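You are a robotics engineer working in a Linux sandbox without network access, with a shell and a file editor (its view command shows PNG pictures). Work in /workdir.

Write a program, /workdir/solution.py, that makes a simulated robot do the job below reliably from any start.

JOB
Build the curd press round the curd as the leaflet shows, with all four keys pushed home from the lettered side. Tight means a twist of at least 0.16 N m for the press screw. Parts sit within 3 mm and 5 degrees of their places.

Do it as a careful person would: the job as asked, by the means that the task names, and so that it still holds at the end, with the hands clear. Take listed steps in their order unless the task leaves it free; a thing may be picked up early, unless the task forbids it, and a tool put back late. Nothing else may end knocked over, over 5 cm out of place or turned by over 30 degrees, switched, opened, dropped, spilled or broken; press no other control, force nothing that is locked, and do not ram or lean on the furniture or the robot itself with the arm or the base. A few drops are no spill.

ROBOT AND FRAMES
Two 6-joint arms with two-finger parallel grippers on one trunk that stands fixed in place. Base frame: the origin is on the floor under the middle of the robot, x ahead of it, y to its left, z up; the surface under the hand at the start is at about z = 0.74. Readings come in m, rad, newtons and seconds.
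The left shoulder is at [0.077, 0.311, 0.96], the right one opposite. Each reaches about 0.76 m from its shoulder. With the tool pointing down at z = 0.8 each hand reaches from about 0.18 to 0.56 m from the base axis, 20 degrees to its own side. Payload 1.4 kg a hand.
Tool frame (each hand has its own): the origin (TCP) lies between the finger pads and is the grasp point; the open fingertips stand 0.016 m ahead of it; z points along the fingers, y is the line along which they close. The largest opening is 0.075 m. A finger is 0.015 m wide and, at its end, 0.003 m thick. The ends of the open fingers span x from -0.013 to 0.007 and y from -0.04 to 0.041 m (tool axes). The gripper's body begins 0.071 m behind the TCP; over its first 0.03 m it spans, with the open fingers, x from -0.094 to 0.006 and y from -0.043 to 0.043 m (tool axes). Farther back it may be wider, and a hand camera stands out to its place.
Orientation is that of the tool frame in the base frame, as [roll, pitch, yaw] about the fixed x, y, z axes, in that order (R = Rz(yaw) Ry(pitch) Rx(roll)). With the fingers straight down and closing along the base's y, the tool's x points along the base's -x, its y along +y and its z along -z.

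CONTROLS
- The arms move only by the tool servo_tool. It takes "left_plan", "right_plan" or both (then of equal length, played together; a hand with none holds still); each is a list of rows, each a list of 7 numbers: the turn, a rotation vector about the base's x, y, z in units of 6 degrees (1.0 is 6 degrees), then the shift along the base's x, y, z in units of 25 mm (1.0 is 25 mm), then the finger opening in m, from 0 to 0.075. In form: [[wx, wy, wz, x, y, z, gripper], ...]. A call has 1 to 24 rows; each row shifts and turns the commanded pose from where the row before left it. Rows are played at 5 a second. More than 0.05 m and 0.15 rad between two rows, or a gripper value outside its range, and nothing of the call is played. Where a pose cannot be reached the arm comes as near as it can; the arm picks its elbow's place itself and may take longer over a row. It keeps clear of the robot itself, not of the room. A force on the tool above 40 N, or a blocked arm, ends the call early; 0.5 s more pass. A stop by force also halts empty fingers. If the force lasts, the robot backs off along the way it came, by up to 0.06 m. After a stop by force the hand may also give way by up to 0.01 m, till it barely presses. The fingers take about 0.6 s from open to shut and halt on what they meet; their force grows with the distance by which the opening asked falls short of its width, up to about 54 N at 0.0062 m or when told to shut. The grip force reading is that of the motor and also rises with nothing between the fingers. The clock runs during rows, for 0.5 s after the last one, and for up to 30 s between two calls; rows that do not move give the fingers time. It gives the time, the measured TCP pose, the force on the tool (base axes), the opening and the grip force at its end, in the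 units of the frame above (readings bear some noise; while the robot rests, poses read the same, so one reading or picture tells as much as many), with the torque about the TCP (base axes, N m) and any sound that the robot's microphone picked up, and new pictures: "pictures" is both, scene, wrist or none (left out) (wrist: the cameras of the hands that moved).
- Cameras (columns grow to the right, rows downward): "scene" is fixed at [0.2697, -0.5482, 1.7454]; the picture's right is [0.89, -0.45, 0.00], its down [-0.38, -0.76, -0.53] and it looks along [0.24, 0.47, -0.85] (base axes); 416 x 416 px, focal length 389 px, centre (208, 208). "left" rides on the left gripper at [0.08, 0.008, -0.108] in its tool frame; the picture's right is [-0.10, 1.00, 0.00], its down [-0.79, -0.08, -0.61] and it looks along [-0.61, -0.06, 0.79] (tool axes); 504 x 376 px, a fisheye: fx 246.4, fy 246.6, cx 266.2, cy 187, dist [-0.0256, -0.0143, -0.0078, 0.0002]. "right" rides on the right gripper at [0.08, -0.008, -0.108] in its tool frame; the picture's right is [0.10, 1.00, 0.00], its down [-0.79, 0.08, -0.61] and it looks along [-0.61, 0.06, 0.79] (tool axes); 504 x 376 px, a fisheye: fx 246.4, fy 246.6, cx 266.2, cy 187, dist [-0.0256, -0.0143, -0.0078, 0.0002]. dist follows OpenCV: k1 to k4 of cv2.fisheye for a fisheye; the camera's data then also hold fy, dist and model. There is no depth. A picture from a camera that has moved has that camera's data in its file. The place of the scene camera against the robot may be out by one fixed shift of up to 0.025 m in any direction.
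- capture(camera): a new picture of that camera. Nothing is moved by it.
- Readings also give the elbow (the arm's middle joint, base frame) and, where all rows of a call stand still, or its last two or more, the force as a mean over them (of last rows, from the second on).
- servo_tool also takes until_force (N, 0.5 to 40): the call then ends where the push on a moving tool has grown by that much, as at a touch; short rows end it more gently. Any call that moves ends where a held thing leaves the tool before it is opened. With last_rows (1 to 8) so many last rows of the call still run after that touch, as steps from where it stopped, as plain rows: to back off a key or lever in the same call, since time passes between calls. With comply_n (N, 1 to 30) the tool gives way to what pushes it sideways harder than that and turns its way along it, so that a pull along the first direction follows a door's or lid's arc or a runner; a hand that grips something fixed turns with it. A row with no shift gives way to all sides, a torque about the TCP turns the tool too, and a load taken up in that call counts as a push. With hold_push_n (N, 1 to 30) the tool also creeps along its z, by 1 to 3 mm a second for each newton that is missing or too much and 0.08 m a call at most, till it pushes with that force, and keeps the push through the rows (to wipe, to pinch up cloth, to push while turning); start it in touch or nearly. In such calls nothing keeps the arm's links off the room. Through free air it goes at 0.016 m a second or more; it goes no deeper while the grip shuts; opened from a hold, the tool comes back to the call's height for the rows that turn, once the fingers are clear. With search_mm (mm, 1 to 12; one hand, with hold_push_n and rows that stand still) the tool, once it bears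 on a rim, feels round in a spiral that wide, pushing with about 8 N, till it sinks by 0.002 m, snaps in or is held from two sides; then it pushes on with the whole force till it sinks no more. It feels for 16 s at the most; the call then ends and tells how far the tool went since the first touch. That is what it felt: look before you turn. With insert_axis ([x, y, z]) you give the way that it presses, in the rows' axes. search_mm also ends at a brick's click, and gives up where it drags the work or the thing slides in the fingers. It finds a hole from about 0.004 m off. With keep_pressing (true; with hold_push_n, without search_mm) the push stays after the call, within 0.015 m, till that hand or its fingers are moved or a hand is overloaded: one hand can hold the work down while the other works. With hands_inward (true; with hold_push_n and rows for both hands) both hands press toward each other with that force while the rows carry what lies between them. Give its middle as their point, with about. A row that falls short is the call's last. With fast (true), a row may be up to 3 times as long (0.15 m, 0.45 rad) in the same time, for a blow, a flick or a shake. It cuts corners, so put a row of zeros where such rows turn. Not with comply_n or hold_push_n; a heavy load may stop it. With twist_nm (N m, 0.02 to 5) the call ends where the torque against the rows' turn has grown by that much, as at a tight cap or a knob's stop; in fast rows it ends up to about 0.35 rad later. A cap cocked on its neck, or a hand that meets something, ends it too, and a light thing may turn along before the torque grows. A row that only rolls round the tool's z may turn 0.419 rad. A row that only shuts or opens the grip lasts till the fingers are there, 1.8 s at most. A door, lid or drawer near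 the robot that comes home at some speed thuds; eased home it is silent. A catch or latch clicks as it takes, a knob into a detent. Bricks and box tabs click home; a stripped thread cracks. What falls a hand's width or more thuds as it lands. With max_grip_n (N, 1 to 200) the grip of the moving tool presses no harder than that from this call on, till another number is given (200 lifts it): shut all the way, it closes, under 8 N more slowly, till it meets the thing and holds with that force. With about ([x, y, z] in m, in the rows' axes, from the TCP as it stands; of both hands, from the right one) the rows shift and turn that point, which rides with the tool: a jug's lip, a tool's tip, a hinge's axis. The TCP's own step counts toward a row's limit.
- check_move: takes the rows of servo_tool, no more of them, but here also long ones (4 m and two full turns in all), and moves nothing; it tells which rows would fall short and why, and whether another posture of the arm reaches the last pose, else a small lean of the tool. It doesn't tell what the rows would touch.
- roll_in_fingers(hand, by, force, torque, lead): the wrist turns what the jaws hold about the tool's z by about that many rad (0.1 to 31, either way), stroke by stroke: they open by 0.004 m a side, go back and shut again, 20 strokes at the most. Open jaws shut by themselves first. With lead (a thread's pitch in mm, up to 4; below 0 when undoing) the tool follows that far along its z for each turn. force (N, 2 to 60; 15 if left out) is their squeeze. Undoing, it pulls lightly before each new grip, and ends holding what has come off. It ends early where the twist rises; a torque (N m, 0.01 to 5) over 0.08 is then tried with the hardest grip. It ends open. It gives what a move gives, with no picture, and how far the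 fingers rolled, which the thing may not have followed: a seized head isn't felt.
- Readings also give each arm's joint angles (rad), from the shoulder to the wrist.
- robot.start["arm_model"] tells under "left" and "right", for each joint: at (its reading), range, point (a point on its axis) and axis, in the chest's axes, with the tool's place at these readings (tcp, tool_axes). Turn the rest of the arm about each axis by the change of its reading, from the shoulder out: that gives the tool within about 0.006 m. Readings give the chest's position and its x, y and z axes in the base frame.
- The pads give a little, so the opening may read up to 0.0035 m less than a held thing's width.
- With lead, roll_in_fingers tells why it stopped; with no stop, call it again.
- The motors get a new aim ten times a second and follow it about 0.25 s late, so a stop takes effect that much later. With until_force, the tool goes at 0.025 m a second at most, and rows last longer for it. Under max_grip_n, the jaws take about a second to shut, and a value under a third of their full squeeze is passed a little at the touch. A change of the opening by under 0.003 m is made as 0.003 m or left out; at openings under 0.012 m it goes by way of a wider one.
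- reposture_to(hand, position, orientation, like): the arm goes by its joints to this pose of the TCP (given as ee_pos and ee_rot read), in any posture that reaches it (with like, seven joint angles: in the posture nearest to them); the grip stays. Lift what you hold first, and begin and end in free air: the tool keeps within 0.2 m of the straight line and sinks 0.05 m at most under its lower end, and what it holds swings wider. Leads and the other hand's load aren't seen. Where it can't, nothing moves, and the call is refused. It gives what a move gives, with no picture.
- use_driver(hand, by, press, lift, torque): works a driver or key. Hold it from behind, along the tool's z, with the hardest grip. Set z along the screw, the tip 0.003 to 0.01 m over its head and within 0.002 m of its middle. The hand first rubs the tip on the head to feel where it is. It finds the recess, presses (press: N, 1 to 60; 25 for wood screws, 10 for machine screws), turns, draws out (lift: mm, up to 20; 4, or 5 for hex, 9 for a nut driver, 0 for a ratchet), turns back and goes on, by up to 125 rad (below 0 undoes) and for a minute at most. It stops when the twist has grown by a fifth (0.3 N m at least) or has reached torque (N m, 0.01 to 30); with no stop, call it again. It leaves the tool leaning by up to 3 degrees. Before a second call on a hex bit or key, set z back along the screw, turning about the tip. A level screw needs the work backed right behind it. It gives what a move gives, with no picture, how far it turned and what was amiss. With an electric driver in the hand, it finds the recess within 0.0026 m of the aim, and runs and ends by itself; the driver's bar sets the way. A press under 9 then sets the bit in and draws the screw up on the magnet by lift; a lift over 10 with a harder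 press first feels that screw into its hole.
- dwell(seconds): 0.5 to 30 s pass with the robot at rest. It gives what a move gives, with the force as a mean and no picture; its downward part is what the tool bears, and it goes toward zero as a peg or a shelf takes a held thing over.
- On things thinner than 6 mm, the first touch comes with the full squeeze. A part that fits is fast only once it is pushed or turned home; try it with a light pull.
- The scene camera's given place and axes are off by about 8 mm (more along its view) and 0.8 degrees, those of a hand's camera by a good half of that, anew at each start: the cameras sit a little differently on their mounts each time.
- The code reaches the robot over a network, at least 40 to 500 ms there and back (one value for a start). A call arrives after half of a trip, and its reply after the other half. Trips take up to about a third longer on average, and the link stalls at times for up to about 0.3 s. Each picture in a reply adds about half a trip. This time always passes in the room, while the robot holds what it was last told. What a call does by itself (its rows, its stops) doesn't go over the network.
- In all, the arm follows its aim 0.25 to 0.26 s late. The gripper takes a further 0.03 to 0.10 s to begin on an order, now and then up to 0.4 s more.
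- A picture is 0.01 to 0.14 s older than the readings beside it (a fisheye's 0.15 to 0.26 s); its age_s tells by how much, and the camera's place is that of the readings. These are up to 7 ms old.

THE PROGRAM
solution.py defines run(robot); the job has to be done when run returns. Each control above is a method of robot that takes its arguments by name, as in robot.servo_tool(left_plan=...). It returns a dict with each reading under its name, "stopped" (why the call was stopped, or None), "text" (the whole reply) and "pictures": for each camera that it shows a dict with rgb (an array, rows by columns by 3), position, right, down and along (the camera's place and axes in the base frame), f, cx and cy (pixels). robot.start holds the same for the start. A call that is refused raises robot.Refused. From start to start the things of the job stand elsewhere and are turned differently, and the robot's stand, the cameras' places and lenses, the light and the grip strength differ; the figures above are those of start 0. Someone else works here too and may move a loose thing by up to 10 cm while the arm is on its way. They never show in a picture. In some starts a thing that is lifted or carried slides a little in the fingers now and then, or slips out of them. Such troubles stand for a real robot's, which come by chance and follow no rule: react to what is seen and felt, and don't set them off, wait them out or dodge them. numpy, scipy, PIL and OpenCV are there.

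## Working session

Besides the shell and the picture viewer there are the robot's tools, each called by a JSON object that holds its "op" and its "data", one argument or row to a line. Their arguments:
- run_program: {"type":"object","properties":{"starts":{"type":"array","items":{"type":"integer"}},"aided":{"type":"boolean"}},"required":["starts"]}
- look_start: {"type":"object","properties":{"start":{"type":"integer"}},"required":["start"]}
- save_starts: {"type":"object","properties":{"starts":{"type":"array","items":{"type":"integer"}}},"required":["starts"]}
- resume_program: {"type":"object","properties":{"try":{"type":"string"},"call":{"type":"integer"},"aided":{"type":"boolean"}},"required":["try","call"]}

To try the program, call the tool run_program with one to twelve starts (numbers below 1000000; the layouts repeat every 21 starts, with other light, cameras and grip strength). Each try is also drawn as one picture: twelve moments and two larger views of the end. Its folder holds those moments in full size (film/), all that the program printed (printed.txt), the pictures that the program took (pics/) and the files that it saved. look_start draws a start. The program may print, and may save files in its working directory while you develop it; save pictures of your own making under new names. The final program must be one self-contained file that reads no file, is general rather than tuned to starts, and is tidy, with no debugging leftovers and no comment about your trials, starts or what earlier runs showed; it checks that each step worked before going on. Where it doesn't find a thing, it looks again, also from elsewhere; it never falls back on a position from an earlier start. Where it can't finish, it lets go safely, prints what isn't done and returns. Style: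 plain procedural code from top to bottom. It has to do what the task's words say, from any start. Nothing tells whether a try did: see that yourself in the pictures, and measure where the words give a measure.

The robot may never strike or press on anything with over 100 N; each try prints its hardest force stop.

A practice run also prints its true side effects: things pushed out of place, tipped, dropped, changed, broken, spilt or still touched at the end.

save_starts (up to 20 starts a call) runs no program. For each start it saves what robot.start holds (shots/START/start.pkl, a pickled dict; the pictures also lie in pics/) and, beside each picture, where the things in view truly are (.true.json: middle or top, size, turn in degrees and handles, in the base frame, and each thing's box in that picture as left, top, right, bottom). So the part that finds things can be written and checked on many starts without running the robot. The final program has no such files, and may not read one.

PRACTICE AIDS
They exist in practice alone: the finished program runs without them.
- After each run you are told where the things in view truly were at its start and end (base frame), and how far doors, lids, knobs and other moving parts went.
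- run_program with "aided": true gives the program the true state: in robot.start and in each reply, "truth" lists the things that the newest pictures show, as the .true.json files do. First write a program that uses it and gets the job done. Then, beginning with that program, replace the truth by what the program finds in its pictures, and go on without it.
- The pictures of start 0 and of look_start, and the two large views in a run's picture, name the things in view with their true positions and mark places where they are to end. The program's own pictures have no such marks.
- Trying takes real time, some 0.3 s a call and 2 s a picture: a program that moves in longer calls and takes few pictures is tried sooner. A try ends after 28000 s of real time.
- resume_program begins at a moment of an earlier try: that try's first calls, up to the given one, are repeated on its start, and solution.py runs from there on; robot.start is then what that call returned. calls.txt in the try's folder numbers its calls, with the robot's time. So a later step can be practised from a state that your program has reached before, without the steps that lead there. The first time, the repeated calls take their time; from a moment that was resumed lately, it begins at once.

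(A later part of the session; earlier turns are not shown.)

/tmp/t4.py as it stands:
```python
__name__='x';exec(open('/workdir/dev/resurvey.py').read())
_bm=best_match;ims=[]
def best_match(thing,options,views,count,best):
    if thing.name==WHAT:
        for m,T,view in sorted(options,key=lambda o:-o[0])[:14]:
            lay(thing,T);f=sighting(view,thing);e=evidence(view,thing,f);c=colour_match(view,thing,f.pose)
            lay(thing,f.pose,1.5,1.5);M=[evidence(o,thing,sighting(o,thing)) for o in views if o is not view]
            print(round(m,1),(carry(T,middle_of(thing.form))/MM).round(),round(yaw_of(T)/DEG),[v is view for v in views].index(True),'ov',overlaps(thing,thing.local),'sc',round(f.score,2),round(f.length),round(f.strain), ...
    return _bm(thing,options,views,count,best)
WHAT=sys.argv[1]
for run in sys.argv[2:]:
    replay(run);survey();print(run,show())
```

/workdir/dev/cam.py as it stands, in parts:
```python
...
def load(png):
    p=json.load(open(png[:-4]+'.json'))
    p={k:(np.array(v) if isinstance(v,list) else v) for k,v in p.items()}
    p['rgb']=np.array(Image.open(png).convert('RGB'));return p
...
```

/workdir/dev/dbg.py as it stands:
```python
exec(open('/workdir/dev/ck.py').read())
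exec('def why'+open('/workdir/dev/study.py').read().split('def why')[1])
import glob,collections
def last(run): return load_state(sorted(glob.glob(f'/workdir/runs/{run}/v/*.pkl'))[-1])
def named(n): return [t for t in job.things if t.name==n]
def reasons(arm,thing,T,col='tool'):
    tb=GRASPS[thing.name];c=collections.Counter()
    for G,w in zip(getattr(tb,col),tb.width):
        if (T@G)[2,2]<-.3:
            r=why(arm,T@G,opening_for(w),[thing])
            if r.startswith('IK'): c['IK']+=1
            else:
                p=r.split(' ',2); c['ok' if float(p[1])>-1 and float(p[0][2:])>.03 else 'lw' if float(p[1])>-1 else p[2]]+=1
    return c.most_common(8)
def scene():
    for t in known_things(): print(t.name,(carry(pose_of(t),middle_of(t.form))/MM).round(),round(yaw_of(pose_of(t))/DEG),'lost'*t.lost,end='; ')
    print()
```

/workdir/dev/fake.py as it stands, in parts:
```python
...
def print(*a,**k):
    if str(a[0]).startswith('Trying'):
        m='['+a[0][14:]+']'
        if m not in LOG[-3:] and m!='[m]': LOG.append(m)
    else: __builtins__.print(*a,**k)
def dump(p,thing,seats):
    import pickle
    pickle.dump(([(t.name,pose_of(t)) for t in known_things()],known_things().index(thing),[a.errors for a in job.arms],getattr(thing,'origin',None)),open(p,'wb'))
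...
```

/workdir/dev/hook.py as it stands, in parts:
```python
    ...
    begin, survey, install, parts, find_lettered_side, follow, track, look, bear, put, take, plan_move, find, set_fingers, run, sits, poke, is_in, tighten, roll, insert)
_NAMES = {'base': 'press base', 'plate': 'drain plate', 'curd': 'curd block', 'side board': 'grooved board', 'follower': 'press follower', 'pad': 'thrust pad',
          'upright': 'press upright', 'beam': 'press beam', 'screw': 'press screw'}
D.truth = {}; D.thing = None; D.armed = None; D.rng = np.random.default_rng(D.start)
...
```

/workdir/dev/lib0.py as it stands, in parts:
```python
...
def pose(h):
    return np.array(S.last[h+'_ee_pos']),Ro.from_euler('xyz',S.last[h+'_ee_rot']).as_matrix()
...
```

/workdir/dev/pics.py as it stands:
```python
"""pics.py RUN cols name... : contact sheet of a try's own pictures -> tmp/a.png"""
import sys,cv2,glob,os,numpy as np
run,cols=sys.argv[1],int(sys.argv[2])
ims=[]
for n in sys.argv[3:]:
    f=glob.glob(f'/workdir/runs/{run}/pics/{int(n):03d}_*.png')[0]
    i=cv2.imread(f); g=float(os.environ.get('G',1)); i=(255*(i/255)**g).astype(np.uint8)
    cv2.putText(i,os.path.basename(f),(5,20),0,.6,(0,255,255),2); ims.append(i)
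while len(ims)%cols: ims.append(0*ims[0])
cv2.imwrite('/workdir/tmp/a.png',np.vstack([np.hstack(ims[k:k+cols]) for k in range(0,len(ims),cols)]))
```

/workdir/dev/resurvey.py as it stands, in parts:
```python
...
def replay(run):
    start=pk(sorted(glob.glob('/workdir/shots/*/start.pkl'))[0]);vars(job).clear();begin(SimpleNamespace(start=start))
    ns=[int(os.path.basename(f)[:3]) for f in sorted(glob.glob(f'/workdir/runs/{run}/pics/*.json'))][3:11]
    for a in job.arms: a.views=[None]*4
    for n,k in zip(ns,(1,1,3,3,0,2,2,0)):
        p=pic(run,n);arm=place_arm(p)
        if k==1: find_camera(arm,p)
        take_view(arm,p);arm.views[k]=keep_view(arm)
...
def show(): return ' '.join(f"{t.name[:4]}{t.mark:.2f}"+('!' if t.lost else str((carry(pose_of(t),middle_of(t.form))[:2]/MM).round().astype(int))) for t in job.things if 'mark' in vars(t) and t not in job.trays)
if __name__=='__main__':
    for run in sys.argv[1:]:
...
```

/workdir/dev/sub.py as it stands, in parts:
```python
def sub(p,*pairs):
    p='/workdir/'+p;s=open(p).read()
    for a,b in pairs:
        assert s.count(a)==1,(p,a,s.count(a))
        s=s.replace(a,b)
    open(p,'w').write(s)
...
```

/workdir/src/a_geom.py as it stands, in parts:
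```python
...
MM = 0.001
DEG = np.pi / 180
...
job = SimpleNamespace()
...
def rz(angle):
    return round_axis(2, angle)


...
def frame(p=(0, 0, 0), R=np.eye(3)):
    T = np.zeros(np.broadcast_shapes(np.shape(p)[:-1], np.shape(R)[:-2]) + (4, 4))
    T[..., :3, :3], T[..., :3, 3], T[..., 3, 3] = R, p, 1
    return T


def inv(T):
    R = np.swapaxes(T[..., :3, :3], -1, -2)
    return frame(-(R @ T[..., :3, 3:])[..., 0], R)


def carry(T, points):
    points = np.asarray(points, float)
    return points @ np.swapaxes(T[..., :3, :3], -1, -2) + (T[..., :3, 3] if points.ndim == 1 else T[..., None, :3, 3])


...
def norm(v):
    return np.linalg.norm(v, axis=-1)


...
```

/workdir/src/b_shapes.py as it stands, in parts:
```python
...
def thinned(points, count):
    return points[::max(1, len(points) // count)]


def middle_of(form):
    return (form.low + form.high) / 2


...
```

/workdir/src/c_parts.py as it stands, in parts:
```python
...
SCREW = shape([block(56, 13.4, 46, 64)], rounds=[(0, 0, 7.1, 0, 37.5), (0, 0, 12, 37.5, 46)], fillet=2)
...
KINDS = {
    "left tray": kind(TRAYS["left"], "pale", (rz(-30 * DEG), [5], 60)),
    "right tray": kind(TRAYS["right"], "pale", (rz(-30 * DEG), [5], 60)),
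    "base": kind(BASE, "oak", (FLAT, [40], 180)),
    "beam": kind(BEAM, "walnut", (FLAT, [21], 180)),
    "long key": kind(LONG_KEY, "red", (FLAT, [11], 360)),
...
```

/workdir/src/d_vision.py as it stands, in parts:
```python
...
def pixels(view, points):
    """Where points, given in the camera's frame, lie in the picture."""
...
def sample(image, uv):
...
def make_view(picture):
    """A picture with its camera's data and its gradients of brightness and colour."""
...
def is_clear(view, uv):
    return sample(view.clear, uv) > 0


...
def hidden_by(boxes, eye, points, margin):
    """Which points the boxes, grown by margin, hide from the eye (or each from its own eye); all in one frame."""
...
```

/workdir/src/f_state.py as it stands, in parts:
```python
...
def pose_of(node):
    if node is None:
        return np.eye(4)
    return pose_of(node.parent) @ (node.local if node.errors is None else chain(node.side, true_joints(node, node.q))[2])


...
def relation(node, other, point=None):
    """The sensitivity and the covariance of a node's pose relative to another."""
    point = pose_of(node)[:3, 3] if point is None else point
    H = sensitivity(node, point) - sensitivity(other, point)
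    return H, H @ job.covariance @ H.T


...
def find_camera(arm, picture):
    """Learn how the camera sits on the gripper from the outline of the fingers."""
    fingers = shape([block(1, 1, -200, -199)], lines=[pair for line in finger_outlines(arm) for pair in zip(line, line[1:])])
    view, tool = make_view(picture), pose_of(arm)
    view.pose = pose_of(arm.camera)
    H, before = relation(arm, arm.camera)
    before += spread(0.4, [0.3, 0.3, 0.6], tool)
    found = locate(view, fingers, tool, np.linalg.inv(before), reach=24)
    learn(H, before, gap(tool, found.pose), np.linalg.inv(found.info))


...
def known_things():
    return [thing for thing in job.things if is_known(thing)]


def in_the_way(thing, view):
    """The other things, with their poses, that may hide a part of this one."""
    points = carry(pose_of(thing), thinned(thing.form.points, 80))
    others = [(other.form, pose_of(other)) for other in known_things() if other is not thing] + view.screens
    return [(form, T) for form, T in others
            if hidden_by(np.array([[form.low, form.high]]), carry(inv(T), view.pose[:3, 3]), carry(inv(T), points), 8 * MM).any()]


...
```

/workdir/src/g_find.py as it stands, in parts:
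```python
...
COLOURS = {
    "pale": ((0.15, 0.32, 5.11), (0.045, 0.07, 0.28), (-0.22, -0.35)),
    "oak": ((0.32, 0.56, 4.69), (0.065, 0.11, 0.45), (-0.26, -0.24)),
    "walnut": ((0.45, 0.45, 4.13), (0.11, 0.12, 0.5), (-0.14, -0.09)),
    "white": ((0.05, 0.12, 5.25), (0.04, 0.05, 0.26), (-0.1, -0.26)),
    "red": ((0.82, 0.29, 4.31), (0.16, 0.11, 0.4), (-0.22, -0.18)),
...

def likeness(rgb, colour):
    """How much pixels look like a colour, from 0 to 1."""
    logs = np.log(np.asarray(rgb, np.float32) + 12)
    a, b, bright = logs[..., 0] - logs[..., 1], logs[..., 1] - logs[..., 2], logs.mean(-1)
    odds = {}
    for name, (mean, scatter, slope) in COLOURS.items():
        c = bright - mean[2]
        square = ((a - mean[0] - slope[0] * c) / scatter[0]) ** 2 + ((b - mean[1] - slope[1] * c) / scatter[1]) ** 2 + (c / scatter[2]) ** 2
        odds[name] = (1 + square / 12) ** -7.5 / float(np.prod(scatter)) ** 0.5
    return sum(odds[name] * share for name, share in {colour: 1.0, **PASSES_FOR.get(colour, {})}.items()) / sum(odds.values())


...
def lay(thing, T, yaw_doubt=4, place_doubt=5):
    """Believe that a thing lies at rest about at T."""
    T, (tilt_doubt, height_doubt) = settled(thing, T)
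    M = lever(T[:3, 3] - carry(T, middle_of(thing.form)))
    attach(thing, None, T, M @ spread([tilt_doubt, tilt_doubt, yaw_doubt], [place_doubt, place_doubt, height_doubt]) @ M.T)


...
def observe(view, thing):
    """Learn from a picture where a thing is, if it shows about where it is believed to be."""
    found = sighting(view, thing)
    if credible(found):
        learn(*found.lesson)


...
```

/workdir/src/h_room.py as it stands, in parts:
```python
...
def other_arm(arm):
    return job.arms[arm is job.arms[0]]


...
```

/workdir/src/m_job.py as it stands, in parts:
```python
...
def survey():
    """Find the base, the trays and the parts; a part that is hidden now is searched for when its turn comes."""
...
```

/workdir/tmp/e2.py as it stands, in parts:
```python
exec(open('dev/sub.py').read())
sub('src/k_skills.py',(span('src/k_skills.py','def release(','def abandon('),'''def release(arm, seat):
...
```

```bash
cd /workdir && ls shots | tr '\n' ' '; ls shots/10/pics; python3 - <<'EOF'
import json,glob
for s in (10,52,8,29):
  for f in glob.glob(f'/workdir/shots/{s}/pics/*scene.true.json'):
    d=json.load(open(f));d=d if isinstance(d,list) else d.get('things',d)
    print(s,[(t['name'],t.get('centre') or t.get('middle')) for t in d if t['name'] in('curd block','press base','thrust pad','press screw')])
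EOF
ls runs | sed 's/_start/ /' | awk '{a[$1]=a[$1]" "$2} END{for(k in a)print k":"a[k]}' | sort | tail -14; cat dev/study.py | head -40; grep -n "def make_view" -A25 src/d_vision.py
```

```text
0 1 10 11 12 13 14 15 16 17 18 19 2 3 4 5 6 7 8 9 000_left.json
000_left.png
000_left.true.json
000_right.json
000_right.png
000_right.true.json
000_scene.json
000_scene.png
000_scene.true.json
10 [('press base', [0.501, -0.039, 0.762]), ('curd block', [0.328, 0.368, 0.767]), ('thrust pad', [0.394, 0.174, 0.759])]
8 [('press base', [0.451, -0.022, 0.762]), ('curd block', [0.297, 0.418, 0.77]), ('thrust pad', [0.368, 0.202, 0.759])]
020: 4
021: 10 12 13 14 15 16 17 18 19 2 8 9
022: 10 12 13 15 16
023: 10 11 12 13 14 15 16 17 18 2 3 6
024: 11
025: 11
026: 0 1 23 27 29 30 35 39 4 40 5 7
027: 27 35 4 45 52 53 54 55 57 58 59 60
028: 20 61 63 64 65 66 67 68 69 70 71 72
029: 73 74 75 76 77 78 79 80 81 82 83 84
030: 73 74 75 76 77 78 79 80 81 83
031: 61 63 64 65 66 67 68 69 70 71 72 82
032: 63 64 65 66 67 68 70 71
033: 85 86 87 88 89 90 91 92 93 94 95 96
exec(open('/workdir/dev/det.py').read().split('def detect_all')[0])
def world(s):
    S=survey(s);fresh(S[0]);job.trays=[];by={}
    for n,T,tilt in truth_poses(S):
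        t=add_thing(NAME[n]);t.local=T;t.lost=False;t.tilt=tilt;by.setdefault(t.name,[]).append(t)
        if 'tray' in t.name: job.trays.append(t)
    for t in job.things:
        if t.name in('curd','plate','follower','beam') and t.tilt>2: t.local=settled(t,t.local)[0]
        if 'key' in t.name: t.local=frame(carry(t.local,middle_of(t.form)),job.trays[1].local[:3,:3]@rz(-np.pi/2))@frame(-middle_of(t.form))
    return by
H2=[rz(0),rz(np.pi)];H4=[rz(k*np.pi/2) for k in range(4)];K4=[ry(k*np.pi/2) for k in range(4)]
def steps(by):
    o=lambda n:sorted(by[n],key=lambda t:t.local[0,3]) if n in by else []
    L=[(by['plate'][0],[((0,0,-3),R) for R in H2],-Z,3),(by['curd'][0],[((0,0,8),R) for R in H2],-Z,5)]
    L+=[(o('side board')[0],[((0,-37.4,-12),H2[0])],-Z,12),(o('side board')[1],[((0,37.4,-12),H2[1])],-Z,12)]
    L+=[(t,[((50*s,0,0),R) for R in H2],-Z,62) for t,s in zip(o('end board'),(1,-1))]
    L+=[(by['follower'][0],[((0,0,48),R) for R in H2],-Z,14)]
    L+=[(t,[((0,0,71),rz(a)) for a in np.arange(0,6.28,np.pi/2)],-Z,8) for t in o('pad')]
    L+=[(t,[((100*s,0,-32),R) for R in H2],-Z,32) for t,s in zip(o('upright'),(1,-1))]
    for t,s in zip(o('long key'),(1,-1)):
        L+=[(t,[((100*s,-65-30,-18.7),R) for R in K4],Y,58),(t,[((100*s,-65,-18.7),R) for R in K4],Y,15)]
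    L+=[(by['beam'][0],[((0,0,100.5),R) for R in H2],-Z,46)]
    L+=[(t,[((100*s,-20,127.5),R) for R in K4],Y,31) for t,s in zip(o('short key'),(1,-1))]
    return L
def trial(s,x,y,yaw,only=None,verbose=False):
    by=world(s);base=by['base'][0];out=[]
    for dy in sorted(np.arange(-.1,.1,.005),key=abs):
        B=frame([x,y+dy,.785],rz(yaw*DEG))
        if clearance(carry(B,BASE.points[::5])[None]+.005*Z,0,[(t.form,t.local) for t in job.things if t is not base],.03)[0]>.0049 and clearance(carry(B,BASE.points[::5])[None]+.02*Z,0,[(t.form,shifted(t.local,.015*Z)) for t in job.things if t is not base],.03)[0]>.015: break
    base.local=B;out.append(f'y{B[1,3]:.3f}')
    for t,places,way,depth in steps(by):
        seats=[seat_on(base,p,R,way,depth) for p,R in places]
        msg=t.name[:2]
        for _ in range(3*(only is None or t.name in only)):
            try: P=plan_move(t,seats)
            except Trouble: msg+='X';break
            msg+=f'{P.arm.name[0].upper()}{abs(P.mark):.1f}'
            if verbose:
                T0=t.local@P.grasp.tool[0];T1=seat_pose(P.seat)@P.grasp.gripped[0]
                print(t.name,round(P.mark,2),'pt',np.round(carry(P.grasp.gripped[0],PAD_POINT*Z)/MM),'lean',round(np.arccos(-T0[2,2])/DEG),round(np.arccos(-T1[2,2])/DEG),'camlow',T0[2,0]<0,T1[2,0]<0,T1[:3,3],posture(P.arm,T1).round(2))
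41:def make_view(picture):
42-    """A picture with its camera's data and its gradients of brightness and colour."""
43-    rgb = np.asarray(picture["rgb"], np.float32)
44-    axes = np.column_stack([picture["right"], picture["down"], picture["along"]])
45-    view = SimpleNamespace(
46-        rgb=np.asarray(picture["rgb"], np.uint8), dist=picture.get("dist"),
47-        focal=np.array([picture["f"], picture.get("fy", picture["f"])]), centre=np.array([picture["cx"], picture["cy"]]) - 0.5,
48-        pose=frame(picture["position"], Rotation.from_matrix(axes).as_matrix()))
49-    soft = cv2.GaussianBlur(rgb, (0, 0), 0.7)
50-    channels = cv2.transform(soft, MIX)
51-    level = cv2.GaussianBlur(channels[..., 0], (0, 0), 2.0)[..., None] + 40
52-    du, dv = (cv2.resize(cv2.Scharr(channels, -1, *order, scale=1 / 32) / level, None, fx=2, fy=2, interpolation=cv2.INTER_CUBIC)
53-              for order in ((1, 0), (0, 1)))
54-    view.slopes = cv2.merge([cv2.transform(product, np.ones((1, 3))) for product in (du * du, du * dv, dv * dv)])
55-    view.clear = np.zeros(rgb.shape[:2], np.uint8)
56-    view.clear[3:-3, 3:-3] = 1
57-    v, u = np.indices(rgb.shape[:2])
58-    view.clear[np.hypot(u - view.centre[0], v - view.centre[1]) > 250] = 0
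59-    return view
60-
61-
62-def is_clear(view, uv):
63-    return sample(view.clear, uv) > 0
64-
65-
66-def edge_strength(view, uv, normals):
```

{"op": "save_starts", "data": {
  "starts": [20]
}}

```text
shots/20: start.pkl, pics/000_scene.true.json, pics/000_right.true.json, pics/000_left.true.json
```

```bash
cd /workdir && cat > dev/bench.py <<'EOF'
# survey benchmark on recorded pictures: bench.py part nparts
__n=__name__;__name__='x';exec(open('/workdir/dev/resurvey.py').read());__name__=__n
TN={'curd block':'curd','drain plate':'plate','press follower':'follower','thrust pad':'pad','press beam':'beam','press screw':'screw','press base':'base','mould parts board':'left tray','frame parts board':'right tray'}
def truth(layout):
    out={}
    for f in glob.glob(f'/workdir/shots/{layout}/pics/*.true.json'):
        d=json.load(open(f));d=d if isinstance(d,list) else d['things']
        for t in d:
            if t['name'] in TN: out[TN[t['name']]]=t
    return out
RUNS={}
for r in sorted(os.listdir('/workdir/runs')):
    if r[:3] in('021','023','026','027','028','029','033','034','035','036') and len(glob.glob(f'/workdir/runs/{r}/pics/*.json'))>12: RUNS[int(r.split('start')[1])]=r
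RUNS=sorted(RUNS.items())
if __name__=='__main__':
    for n,run in RUNS[int(sys.argv[1])::int(sys.argv[2])]:
        T=truth(n%21);out=[]
        try: replay(run);survey()
        except Exception as e: print(run,'EXC',repr(e)[:80]);continue
        for t in job.things:
            if t.name in T and 'mark' in vars(t):
                s='-' if t.lost else '+' if norm(carry(pose_of(t),middle_of(t.form))[:2]-T[t.name]['centre'][:2])<.02 else 'X'
                out.append(f'{t.name.replace(" ","")[:4]}{s}{t.mark:.2f}')
        print(run,*out,flush=True)
EOF
cat > dev/bench.sh <<'EOF'
#!/bin/bash
cd /workdir; (python3 dev/bench.py 0 2 > tmp/b0_$1.txt 2>&1 &  python3 dev/bench.py 1 2 > tmp/b1_$1.txt 2>&1; wait); cat tmp/b0_$1.txt tmp/b1_$1.txt | sort > tmp/b_$1.txt
python3 - <<E
import re,collections,numpy as np
d=collections.defaultdict(lambda:collections.defaultdict(list));L=open('/workdir/tmp/b_$1.txt').read()
for n,s,m in re.findall(r' ([a-z]+)([-+X])(\d\.\d\d)',L): d[n][s].append(float(m))
for n,v in d.items(): print(n,'right',len(v['+']),np.percentile(v['+'],[0,10,50]).round(2),'missed',len(v['-']),'wrong',len(v['X']),sorted(v['X']))
print([l for l in L.split('\n') if 'EXC' in l or 'Error' in l][:5])
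E
EOF
chmod +x dev/bench.sh; sleep 5; time dev/bench.sh base
```

```text
[]
real	0m0.599s
user	0m0.920s
sys	0m0.177s
```

```bash
cd /workdir && cat tmp/b0_base.txt | head; sed -i 's/__n=__name__;__name__=.x.;exec(open(.\/workdir\/dev\/resurvey.py.).read());__name__=__n/__b=__name__;__name__="x";exec(open("\/workdir\/dev\/resurvey.py").read());__name__=__b/' dev/bench.py; head -2 dev/bench.py; time dev/bench.sh base
```

```text
# survey benchmark on recorded pictures: bench.py part nparts
__b=__name__;__name__="x";exec(open("/workdir/dev/resurvey.py").read());__name__=__b
base right 24 [0.65 0.67 0.7 ] missed 0 wrong 0 []
curd right 22 [0.52 0.56 0.67] missed 0 wrong 2 [0.44, 0.47]
plat right 23 [0.5  0.56 0.63] missed 1 wrong 0 []
foll right 22 [0.38 0.41 0.57] missed 2 wrong 0 []
pad right 18 [0.59 0.65 0.76] missed 5 wrong 0 []
beam right 22 [0.56 0.69 0.76] missed 0 wrong 2 [0.74, 0.76]
scre right 1 [0.75 0.75 0.75] missed 0 wrong 0 []
[]
real	2m0.770s
user	3m52.839s
sys	0m2.483s
```

```bash
cd /workdir && grep "X\|-0" tmp/b_base.txt; for r in runs/*; do n=$(ls $r/pics 2>/dev/null | wc -l); [ $n -gt 24 ] && echo -n "${r#runs/} "; done; echo; grep -h -o '"name": "press beam"[^}]*' shots/5/pics/*.true.json | cut -c1-150; python3 -c "
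import json,glob
for f in glob.glob('/workdir/shots/5/pics/*.true.json'):
    d=json.load(open(f));d=d if isinstance(d,list) else d['things']
    print([(t['name'],t['centre']) for t in d if 'beam' in t['name']])"
```

```text
029_start74 base+0.68 curd+0.56 plat+0.58 foll+0.49 pad-0.00 beamX0.76
029_start75 base+0.74 curd+0.54 plat+0.66 foll-0.32 pad+0.78 beam+0.82
033_start85 base+0.73 curd+0.66 plat+0.69 foll+0.63 pad-0.00 beam+0.79
033_start86 base+0.70 curd+0.59 plat+0.56 foll+0.59 pad-0.00 beam+0.72
033_start92 base+0.66 curdX0.44 plat+0.50 foll-0.33 pad+0.73 beam+0.76
033_start94 base+0.68 curdX0.47 plat-0.32 foll+0.39 pad-0.00 beam+0.78
033_start95 base+0.69 curd+0.64 plat+0.57 foll+0.52 pad-0.00 beamX0.74
029_start73 029_start74 029_start75 029_start76 029_start77 029_start78 029_start79 029_start80 029_start81 029_start82 029_start83 029_start84 030_start73 030_start74 030_start75 030_start76 030_start77 030_start78 030_start79 030_start80 030_start81 030_start83 031_start61 031_start63 031_start64 031_start65 031_start66 031_start67 031_start68 031_start69 031_start70 031_start71 031_start72 031_start82 032_start63 032_start64 032_start65 032_start66 032_start67 032_start68 032_start70 032_start71 033_start85 033_start86 033_start87 033_start88 033_start89 033_start90 033_start91 033_start92 033_start93 033_start94 033_start95 033_start96 
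"name": "press beam", "centre": [0.601, -0.441, 0.757], "size": [0.25, 0.04, 0.022], "yaw": 81.0, "tilt": 19, "foot_top_z": [0.74, 0.775], "box": [23,
"name": "press beam", "centre": [0.601, -0.441, 0.757], "size": [0.25, 0.04, 0.022], "yaw": 81.0, "tilt": 19, "foot_top_z": [0.74, 0.775], "box": [99,
"name": "press beam", "centre": [0.601, -0.441, 0.757], "size": [0.25, 0.04, 0.022], "yaw": 81.0, "tilt": 19, "foot_top_z": [0.74, 0.775], "box": [233
[('press beam', [0.601, -0.441, 0.757])]
[('press beam', [0.601, -0.441, 0.757])]
[('press beam', [0.601, -0.441, 0.757])]
```

```bash
cd /workdir && sed -i "s/'029','033'/'029','031','033'/; s/RUNS\[int(r.split('start')\[1\])\]=r/RUNS.setdefault(int(r.split('start')[1]),r)/" dev/bench.py && cat > dev/colstat.py <<'EOF'
__c=__name__;__name__="x";exec(open("/workdir/dev/bench.py").read());__name__=__c
def logs_of(rgb):
    l=np.log(np.asarray(rgb,np.float32)+12);return np.stack([l[...,0]-l[...,1],l[...,1]-l[...,2],l.mean(-1)],-1)
rows=[]
for n,run in RUNS[int(sys.argv[1])::2]:
    T=truth(n%21);replay(run);survey()
    for t in job.things:
        if t.name=='curd' and (t.lost or norm(carry(pose_of(t),middle_of(t.form))[:2]-T['curd']['centre'][:2])>.02):
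            lay(t,frame(T['curd']['centre'],rz(T['curd']['yaw']*DEG))@frame(-middle_of(t.form)))
            for v in job.arms[0].views: observe(v,t)
    for arm in job.arms:
        for k,view in enumerate(arm.views):
            view.pose=pose_of(view.camera);rec={}
            g=(likeness(view.rgb,'green')>.7)&(view.clear>0);rec['green']=view.rgb[g][::20]
            for t in known_things():
                P=pose_of(t);skin=thinned(t.form.skin,400)
                if t in job.trays: skin=skin[skin[:,2]>-.001]
                if t.form is SCREW: skin=skin[skin[:,2]>46*MM]
                for form,place in [(t.form,P)]+in_the_way(t,view):
                    skin=skin[~hidden_by(form.boxes,carry(inv(place),view.pose[:3,3]),carry(inv(place)@P,skin),0)]
                uv=pixels(view,carry(inv(view.pose)@P,skin));uv=uv[is_clear(view,uv)]
                if len(uv)>20: rec[t.name]=np.vstack([rec.get(t.name,np.zeros((0,3),np.uint8)),sample(view.rgb,uv)])
            rows.append((n,arm.name,k,rec))
pickle.dump(rows,open(f'/workdir/tmp/col{sys.argv[1]}.pkl','wb'))
EOF
time (python3 dev/colstat.py 0 & python3 dev/colstat.py 1; wait); cat > /tmp/c1.py <<'EOF'
import pickle,numpy as np,collections
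rows=sum((pickle.load(open(f'/workdir/tmp/col{k}.pkl','rb')) for k in (0,1)),[])
def L(rgb):
    l=np.log(np.asarray(rgb,np.float32)+12);return np.stack([l[...,0]-l[...,1],l[...,1]-l[...,2],l.mean(-1)],-1)
np.set_printoptions(precision=2,suppress=True,linewidth=200)
by=collections.defaultdict(lambda:collections.defaultdict(list))
for n,a,k,rec in rows:
    if a=='left':
        for name,p in rec.items(): by[n][name].append(p)
for n in sorted(by):
    print(n,*[f'{name[:6]} {np.median(L(np.vstack(by[n][name])),0)}' for name in ('green','left tray','curd','follower') if name in by[n]])
EOF
python3 /tmp/c1.py
```

```text
61 green [-0.22  0.13  5.17] left t [0.08 0.24 5.24] curd [-0.    0.08  5.25] follow [0.3  0.51 4.44]
63 green [-0.1   0.23  5.07] left t [0.25 0.39 5.14] curd [0.14 0.16 5.31] follow [0.41 0.57 4.76]
64 green [-0.16  0.18  4.77] left t [0.15 0.28 4.92] curd [0.07 0.16 4.84] follow [0.39 0.54 4.18]
65 green [-0.16  0.19  5.16] left t [0.14 0.3  5.27] curd [0.05 0.12 5.28] follow [0.25 0.5  4.99]
66 green [-0.23  0.19  5.12] left t [0.13 0.35 5.1 ] curd [0.02 0.1  5.43] follow [0.2  0.5  5.01]
67 green [-0.19  0.18  4.95] left t [0.16 0.34 4.93] curd [0.04 0.12 4.97] follow [0.23 0.51 4.82]
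68 green [-0.16  0.17  5.09] left t [0.13 0.28 5.18] curd [0.1  0.15 5.06] follow [0.27 0.55 4.78]
69 green [-0.17  0.17  5.17] left t [0.15 0.29 5.26] curd [0.06 0.12 5.23] follow [0.28 0.52 4.89]
70 green [-0.2   0.15  5.14] left t [0.11 0.25 5.21] curd [0.03 0.06 5.45] follow [0.33 0.53 4.48]
71 green [-0.18  0.14  5.16] left t [0.14 0.29 5.19] curd [0.03 0.09 5.29] follow [0.32 0.51 4.69]
72 green [-0.22  0.13  5.14] left t [0.11 0.27 5.21] curd [0.01 0.08 5.2 ] follow [0.27 0.47 4.69]
73 green [-0.19  0.14  5.15] left t [0.12 0.25 5.27] curd [0.04 0.07 5.44] follow [0.2  0.4  5.08]
74 green [-0.17  0.13  5.26] left t [0.1  0.25 5.32] curd [0.02 0.09 5.31] follow [0.16 0.36 5.23]
75 green [-0.14  0.19  5.21] left t [0.17 0.34 5.17] curd [0.05 0.14 5.38]
76 green [-0.24  0.2   4.92] left t [0.18 0.38 4.94] curd [0.06 0.11 5.35] follow [0.37 0.54 4.28]
77 green [-0.2   0.15  5.18] left t [0.09 0.29 5.18] curd [0.   0.18 5.19] follow [0.24 0.49 4.75]
78 green [-0.17  0.14  5.17] left t [0.11 0.28 5.14] curd [0.01 0.07 5.33] follow [0.18 0.44 5.02]
79 green [-0.13  0.17  5.26] left t [0.16 0.31 5.3 ] curd [0.06 0.13 5.36] follow [0.39 0.58 4.69]
80 green [-0.11  0.16  5.29] left t [0.16 0.3  5.33] curd [0.09 0.11 5.26] follow [0.23 0.44 5.22]
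81 green [-0.2   0.22  4.99] left t [0.16 0.38 5.07] curd [0.06 0.15 5.05] follow [0.28 0.55 4.75]
82 green [-0.2   0.23  4.91] left t [0.16 0.39 4.99] curd [0.05 0.19 5.05] follow [0.41 0.62 4.23]
83 green [-0.15  0.15  5.19] left t [0.14 0.28 5.22] curd [0.04 0.09 5.42] follow [0.2  0.42 5.1 ]
84 green [-0.19  0.17  5.14] left t [0.12 0.32 5.15] curd [0.02 0.13 5.28] follow [0.28 0.54 4.71]
85 green [-0.21  0.2   5.03] left t [0.16 0.34 5.15] curd [0.05 0.16 5.12] follow [0.35 0.53 4.59]
86 green [-0.17  0.12  5.27] left t [0.1  0.23 5.31] curd [0.03 0.06 5.36] follow [0.18 0.41 5.13]
87 green [-0.26  0.12  5.19] left t [0.05 0.24 5.22] curd [-0.05  0.05  5.43] follow [0.14 0.43 5.01]
88 green [-0.19  0.17  5.17] left t [0.13 0.3  5.19] curd [0.03 0.11 5.32] follow [0.23 0.51 4.98]
89 green [-0.15  0.18  5.3 ] left t [0.13 0.28 5.36] curd [0.12 0.16 5.06] follow [0.29 0.52 5.  ]
90 green [-0.21  0.13  5.14] left t [0.11 0.24 5.21] curd [0.02 0.08 5.25] follow [0.23 0.46 4.91]
91 green [-0.22  0.23  5.1 ] left t [0.13 0.37 5.19] curd [0.02 0.11 5.47] follow [0.37 0.59 4.28]
92 green [-0.28  0.08  5.24] left t [0.02 0.21 5.27] curd [-0.08  0.03  5.37]
93 green [-0.17  0.19  5.13] left t [0.17 0.35 5.15] curd [0.06 0.15 5.06] follow [0.37 0.54 4.54]
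94 green [-0.36  0.13  4.78] left t [0.07 0.22 5.  ] curd [-0.03  0.02  5.2 ] follow [0.13 0.3  4.88]
95 green [-0.21  0.13  5.14] left t [0.14 0.26 5.2 ] curd [0.03 0.07 5.19] follow [0.2  0.39 5.12]
96 green [-0.21  0.16  5.13] left t [0.15 0.32 5.11] curd [0.03 0.07 5.46] follow [0.17 0.36 5.19]
real	3m1.017s
user	5m46.650s
sys	0m3.683s
```

```bash
cd /workdir && cat > /tmp/c2.py <<'EOF'
exec(open('/workdir/dev/t.py').read())
import collections
rows=sum((pickle.load(open(f'/workdir/tmp/col{k}.pkl','rb')) for k in (0,1)),[])
def L(rgb):
    l=np.log(np.asarray(rgb,np.float32)+12);return np.stack([l[...,0]-l[...,1],l[...,1]-l[...,2],l.mean(-1)],-1)
def res(p,c):
    m,s,sl=COLOURS[c];l=L(p);return np.median(l[:,:2]-m[:2]-np.outer(l[:,2]-m[2],sl),0)
G=collections.defaultdict(dict)
for n,a,k,rec in rows: G[n,a][k]=res(rec['green'],'green')
A=np.array([[g[k] for k in range(4)] for g in G.values()]);print('green mean',A.mean((0,1)),'between',A.mean(1).std(0),'within',(A-A.mean(1,keepdims=True)).std((0,1)),'by view',A.mean(0).round(3).tolist())
for name in ('left tray','right tray','curd','follower','base','plate','end board','side board','pad','beam','screw','long key','short key','upright'):
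    R=np.array([[*res(rec[name],KINDS[name].colour),*G[n,a][k],*G[n,a][1]] for n,a,k,rec in rows if name in rec and len(rec[name])>40])
    if len(R)>5: print(f'{name:11s}',len(R),'mean',R[:,:2].mean(0),'sd',R[:,:2].std(0),'own view',(R[:,:2]-R[:,2:4]).std(0),'view1',(R[:,:2]-R[:,4:6]).std(0),'slope',[round(np.polyfit(R[:,4+i],R[:,i],1)[0],2) for i in (0,1)])
EOF
python3 /tmp/c2.py | sed 's/np.float64//g'; grep -n "\.rgb\|make_view" src/*.py | cut -c1-170
```

```text
green mean [0.001 0.002] between [0.04  0.033] within [0.012 0.008] by view [[0.001, -0.001], [0.005, 0.001], [-0.009, 0.005], [0.007, 0.001]]
left tray   239 mean [-0.007 -0.017] sd [0.038 0.045] own view [0.033 0.027] view1 [0.03  0.029] slope [(0.65), (1.0)]
right tray  237 mean [-0.006 -0.035] sd [0.039 0.051] own view [0.033 0.03 ] view1 [0.031 0.032] slope [(0.69), (1.2)]
curd        106 mean [-0.005 -0.006] sd [0.035 0.035] own view [0.024 0.017] view1 [0.024 0.019] slope [(0.7), (0.87)]
follower    204 mean [-0.03  -0.052] sd [0.045 0.056] own view [0.039 0.045] view1 [0.036 0.045] slope [(0.76), (0.99)]
base        278 mean [-0.012 -0.009] sd [0.048 0.066] own view [0.042 0.054] view1 [0.04  0.053] slope [(0.71), (1.18)]
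plate       165 mean [-0.004 -0.06 ] sd [0.074 0.073] own view [0.066 0.06 ] view1 [0.063 0.06 ] slope [(1.05), (1.4)]
end board   248 mean [0.007 0.032] sd [0.084 0.065] own view [0.071 0.059] view1 [0.068 0.06 ] slope [(1.24), (0.74)]
side board  233 mean [0.015 0.042] sd [0.054 0.083] own view [0.046 0.069] view1 [0.043 0.071] slope [(0.85), (1.26)]
pad         117 mean [ 0.002 -0.142] sd [0.114 0.206] own view [0.099 0.203] view1 [0.1   0.204] slope [(1.61), (0.87)]
beam        231 mean [-0.025 -0.028] sd [0.07  0.061] own view [0.056 0.05 ] view1 [0.054 0.052] slope [(1.17), (0.96)]
screw       136 mean [0.007 0.047] sd [0.066 0.071] own view [0.055 0.061] view1 [0.055 0.061] slope [(0.96), (1.09)]
long key    197 mean [-0.091  0.058] sd [0.097 0.068] own view [0.09  0.055] view1 [0.087 0.056] slope [(1.11), (1.18)]
short key   160 mean [0.151 0.118] sd [0.072 0.057] own view [0.068 0.058] view1 [0.067 0.058] slope [(0.76), (0.49)]
upright     246 mean [-0.028 -0.041] sd [0.041 0.052] own view [0.038 0.033] view1 [0.035 0.034] slope [(0.67), (1.18)]
src/d_vision.py:41:def make_view(picture):
src/f_state.py:131:    arm.view = make_view(picture)
src/f_state.py:144:    view, tool = make_view(picture), pose_of(arm)
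src/g_find.py:38:        return float(np.mean(likeness(sample(view.rgb, inner), "pale") * likeness(sample(view.rgb, outer), "green") * both) / max(both.mean(), 0.1))
src/g_find.py:44:    return float(likeness(sample(view.rgb, uv), thing.kind.colour).mean()) if len(uv) else 0.0
src/g_find.py:62:    green = cv2.morphologyEx((likeness(view.rgb, "green") > 0.7).astype(np.uint8), cv2.MORPH_OPEN, np.ones((5, 5)))
src/g_find.py:79:    rgb = sample(cv2.GaussianBlur(view.rgb, (0, 0), max(0.5, 0.3 * cell / MM)), uv).astype(np.float32)
src/g_find.py:291:    green = sum((likeness(sample(view.rgb, uv), "green") > 0.7) & is_clear(view, uv) for view, uv in zip(views, places))
src/g_find.py:322:            light = sample(view.rgb, uv).mean((1, 2)) + 3
```

```bash
cd /workdir && dev/bench.sh base && cat > /tmp/e3.py <<'EOF'
exec(open('dev/sub.py').read())
sub('src/g_find.py',
('''def likeness(rgb, colour):
    """How much pixels look like a colour, from 0 to 1."""
    logs = np.log(np.asarray(rgb, np.float32) + 12)
    a, b, bright = logs[..., 0] - logs[..., 1], logs[..., 1] - logs[..., 2], logs.mean(-1)
    odds = {}
''','''def colour_logs(rgb):
    logs = np.log(np.asarray(rgb, np.float32) + 12)
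    return logs[..., 0] - logs[..., 1], logs[..., 1] - logs[..., 2], logs.mean(-1)


def white_balance(rgb):
    """The gains for red, green and blue that rid a picture of its cast, as far as the green of the table tells that."""
    mean, _, slope = COLOURS["green"]
    *hues, bright = colour_logs(rgb[likeness(rgb, "green") > 0.7])
    if len(bright) < 5000:
        return np.ones(3)
    a, b = (np.clip(0.85 * np.median(hues[i] - mean[i] - slope[i] * (bright - mean[2])), -0.12, 0.12) for i in (0, 1))
    return np.exp(np.array([-a, 0, b]) + (a - b) / 3)


def likeness(rgb, colour):
    """How much pixels look like a colour, from 0 to 1."""
    a, b, bright = colour_logs(rgb)
    odds = {}
'''))
sub('src/f_state.py',
('''    arm.view = make_view(picture)
    other = other_arm(arm)
''','''    arm.view, other = make_view(picture), other_arm(arm)
    arm.view.rgb = np.clip((arm.view.rgb + 12.0) * arm.gains - 12, 0, 255).round().astype(np.uint8)
'''),
('''    """Learn how the camera sits on the gripper from the outline of the fingers."""
''','''    """Learn how the camera sits on the gripper from the outline of the fingers, and its colour cast."""
'''),
('''    view.pose = pose_of(arm.camera)
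    H, before = relation(arm, arm.camera)
''','''    view.pose, arm.gains = pose_of(arm.camera), white_balance(view.rgb)
    H, before = relation(arm, arm.camera)
'''))
EOF
python3 /tmp/e3.py && dev/bench.sh wb && grep "X\|-0" tmp/b_wb.txt
```

```text
base right 35 [0.63 0.67 0.7 ] missed 0 wrong 0 []
curd right 33 [0.51 0.57 0.66] missed 0 wrong 2 [0.44, 0.47]
plat right 34 [0.5  0.57 0.64] missed 1 wrong 0 []
foll right 33 [0.38 0.46 0.59] missed 2 wrong 0 []
pad right 26 [0.56 0.64 0.76] missed 7 wrong 0 []
beam right 33 [0.56 0.69 0.75] missed 0 wrong 2 [0.74, 0.76]
scre right 2 [0.73 0.73 0.74] missed 0 wrong 0 []
[]
base right 35 [0.65 0.67 0.71] missed 0 wrong 0 []
curd right 35 [0.52 0.57 0.67] missed 0 wrong 0 []
plat right 35 [0.5  0.56 0.63] missed 0 wrong 0 []
foll right 33 [0.38 0.47 0.59] missed 2 wrong 0 []
pad right 27 [0.57 0.64 0.76] missed 6 wrong 0 []
beam right 33 [0.56 0.69 0.75] missed 0 wrong 2 [0.74, 0.76]
scre right 2 [0.73 0.73 0.74] missed 0 wrong 0 []
[]
029_start74 base+0.68 curd+0.56 plat+0.57 foll+0.49 pad-0.00 beamX0.76
029_start75 base+0.74 curd+0.55 plat+0.61 foll-0.31 pad+0.78 beam+0.82
031_start64 base+0.70 curd+0.55 plat+0.71 foll+0.59 pad-0.00 beam+0.76
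031_start65 base+0.67 curd+0.67 plat+0.63 foll+0.70 pad-0.00 beam+0.67
033_start85 base+0.73 curd+0.66 plat+0.69 foll+0.63 pad-0.00 beam+0.79
033_start86 base+0.70 curd+0.59 plat+0.56 foll+0.59 pad-0.00 beam+0.72
033_start92 base+0.69 curd+0.67 plat+0.50 foll-0.35 pad+0.73 beam+0.76
033_start95 base+0.69 curd+0.65 plat+0.57 foll+0.52 pad-0.00 beamX0.74
```

```bash
cd /workdir && python3 /tmp/t4.py follower 033_start92 029_start75 | cut -c1-190; python3 dev/resurvey.py 033_start95;  python3 -c "
import json,glob
for s in (11,12,8):
 for f in glob.glob(f'/workdir/shots/{s}/pics/*scene.true.json'):
    d=json.load(open(f));d=d if isinstance(d,list) else d['things']
    print(s,[(t['name'],t['centre'],t['yaw']) for t in d if 'beam' in t['name'] or 'follow' in t['name']])"
```

```text
19.0 [425. 245. 780.] 92 1 ov False sc 0.56 324 1 col 0.74 [[0.56, 0.37], [0.16, 0.51], [0.29, 0.68], [0.66, 0.29]] 0.35
18.8 [425. 245. 780.] 88 3 ov False sc 0.66 283 2 col 0.65 [[0.65, 0.29], [0.16, 0.5], [0.56, 0.37], [0.29, 0.68]] 0.36
15.5 [433.  83. 770.] 180 0 ov True sc 0.59 14 1 col 0.06 [[0.0, 0.0], [0.0, 0.0], [0.0, 0.0], [0.0, 0.0]] 0.2
15.4 [418.  68. 770.] 88 0 ov True sc 0.0 0 1 col 0.02 [[0.0, 0.0], [0.0, 0.0], [0.0, 0.0], [0.0, 0.0]] 0.2
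14.7 [416.  70. 770.] 88 3 ov True sc 0.47 148 0 col 0.07 [[0.22, 0.09], [0.0, 0.0], [0.24, 0.02], [0.23, 0.01]] 0.21
14.5 [431.  85. 770.] 180 3 ov True sc 0.31 110 1 col 0.1 [[0.15, 0.05], [0.0, 0.0], [0.17, 0.01], [0.21, 0.04]] 0.19
14.4 [433. 105. 770.] 4 0 ov True sc 0.13 220 2 col 0.06 [[0.05, 0.17], [0.08, 0.05], [-0.01, 0.03], [0.03, 0.05]] 0.1
13.9 [520.  36. 770.] 88 1 ov True sc 0.0 0 1 col 0.0 [[0.0, 0.0], [0.0, 0.0], [0.0, 0.0], [0.0, 0.0]] 0.2
13.9 [418.  30. 770.] 88 0 ov True sc 0.0 0 1 col 0.0 [[0.0, 0.0], [0.0, 0.0], [0.0, 0.0], [0.0, 0.0]] 0.2
13.8 [430.  85. 770.] 0 1 ov True sc 0.27 107 2 col 0.03 [[0.11, 0.04], [0.0, 0.0], [0.23, 0.04], [0.23, 0.04]] 0.19
13.8 [418.  45. 770.] 88 0 ov True sc 0.0 0 1 col 0.0 [[0.0, 0.0], [0.0, 0.0], [0.0, 0.0], [0.0, 0.0]] 0.2
13.8 [500.  79. 770.] 176 0 ov True sc 0.63 5 5 col 0.0 [[0.0, 0.0], [0.0, 0.0], [0.0, 0.0], [0.0, 0.0]] 0.2
13.7 [415.  70. 770.] 92 1 ov True sc 0.28 106 13 col 0.04 [[0.09, 0.04], [-0.03, 0.01], [0.0, 0.01], [0.03, 0.03]] 0.14
13.6 [520.  25. 770.] 88 1 ov True sc 0.7 3 1 col 0.0 [[0.0, 0.0], [0.0, 0.0], [0.0, 0.0], [0.0, 0.0]] 0.2
033_start92 base0.69[451 -27] curd0.67[301 419] plat0.50[417 369] foll0.35! pad0.73[370 199] beam0.76[ 559 -340] scre0.62[ 339 -487]
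16.1 [422.  68. 770.] 15 0 ov True sc 0.0 0 1 col 0.0 [[0.0, 0.0], [0.0, 0.0], [0.0, 0.0], [0.0, 0.0]] 0.2
15.4 [410.  49. 770.] 103 0 ov True sc 0.94 7 3 col 0.0 [[0.0, 0.0], [0.0, 0.0], [0.0, 0.0], [0.0, 0.0]] 0.2
14.1 [452.  75. 770.] 15 0 ov True sc 0.0 0 1 col 0.0 [[0.0, 0.0], [0.0, 0.0], [0.0, 0.0], [0.0, 0.0]] 0.2
13.9 [586. 113. 770.] 15 0 ov True sc 0.0 0 1 col 0.04 [[0.0, 0.0], [0.0, 0.0], [0.0, 0.0], [0.0, 0.0]] 0.2
13.9 [463.  79. 770.] 15 0 ov True sc 0.0 0 1 col 0.04 [[0.0, 0.0], [0.0, 0.0], [0.0, 0.0], [0.0, 0.0]] 0.2
13.8 [571. 109. 770.] 15 0 ov True sc 0.0 0 1 col 0.03 [[0.0, 0.0], [0.0, 0.0], [0.0, 0.0], [0.0, 0.0]] 0.2
13.6 [287. 256. 780.] 84 3 ov False sc 0.28 421 2 col 0.53 [[0.26, 0.6], [0.0, 0.0], [0.26, 0.58], [0.0, 0.0]] 0.25
13.5 [510. 289. 780.] 92 2 ov False sc 0.21 310 6 col 0.58 [[0.19, 0.35], [0.15, 0.11], [0.18, 0.13], [0.15, 0.1]] 0.18
13.3 [661.  62. 770.] 103 2 ov True sc 0.0 0 1 col 0.0 [[0.0, 0.0], [0.0, 0.0], [0.0, 0.0], [0.0, 0.0]] 0.2
13.3 [418. 455. 780.] 172 1 ov True sc 0.43 221 3 col 0.5 [[0.38, 0.17], [0.0, 0.0], [0.46, 0.65], [0.38, 0.03]] 0.41
13.3 [665.  47. 770.] 103 2 ov True sc 0.0 0 7 col 0.0 [[0.0, 0.0], [0.0, 0.0], [0.0, 0.0], [0.0, 0.0]] 0.2
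13.2 [288. 256. 780.] 84 1 ov False sc 0.29 361 3 col 0.53 [[0.26, 0.72], [0.0, 0.0], [0.0, 0.0], [0.25, 0.64]] 0.25
13.1 [440. 451. 780.] 176 1 ov True sc 0.36 225 16 col 0.49 [[0.28, 0.18], [0.0, 0.0], [0.43, 0.54], [0.43, 0.04]] 0.36
13.1 [657.  77. 770.] 103 2 ov True sc 0.0 0 3 col 0.0 [[0.0, 0.0], [0.0, 0.0], [0.0, 0.0], [0.0, 0.0]] 0.2
029_start75 base0.74[521  57] curd0.55[278 437] plat0.61[404 430] foll0.31! pad0.78[564 190] beam0.82[ 536 -292] scre0.65[ 479 -399]
033_start95 base0.69[437 -71] curd0.65[340 404] plat0.57[458 331] foll0.52[465 205] pad0.00! beam0.74[ 598 -394] scre0.70[ 383 -450]
11 [('press follower', [0.468, 0.195, 0.765], -90.0), ('press beam', [0.582, -0.409, 0.761], -104.0)]
12 [('press follower', [0.311, 0.333, 0.765], -117.0), ('press beam', [0.536, -0.29, 0.761], -88.0)]
8 [('press follower', [0.423, 0.247, 0.765], -87.0), ('press beam', [0.562, -0.333, 0.761], -89.0)]
```

```bash
cd /workdir && ls runs/033_start95/pics/*.png | sed 's/.*\///;s/.png//' | sed -n '78,170p' | tr '\n' ' '
```

```text
247_right 249_left 250_right 262_left 263_right 267_left 268_right 271_left 272_right 275_right 278_right 288_right 291_right 292_left 295_right 296_left 301_right 302_left 309_right 310_left 312_right 313_left 326_right 327_left 330_right 331_left 333_left 335_left 341_left 344_left 346_left 348_left 354_left 358_left 359_right 361_left 362_right 378_left 379_right 382_left 383_right 385_left 387_left 393_left 398_left 399_right 401_left 402_right 407_left 408_right 411_left 412_right 414_left 417_left 419_left 421_left 428_left 430_left 439_left 441_left 443_left 449_left 453_left 454_right 456_left 457_right 463_left 464_right 467_left 468_right 470_right 472_right 478_right 485_right 486_left 488_right 489_left 496_right 497_left 500_right 501_left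 503_right 505_right 514_right 518_right 519_left 521_right 522_left 530_right 531_left 534_right 535_left 539_right 
```

```bash
cd /workdir && G=.8 python3 dev/pics.py 033_start95 4 401 407 408 411 412 414 417 419 421 428 430 439
```

```text
(no output)
```

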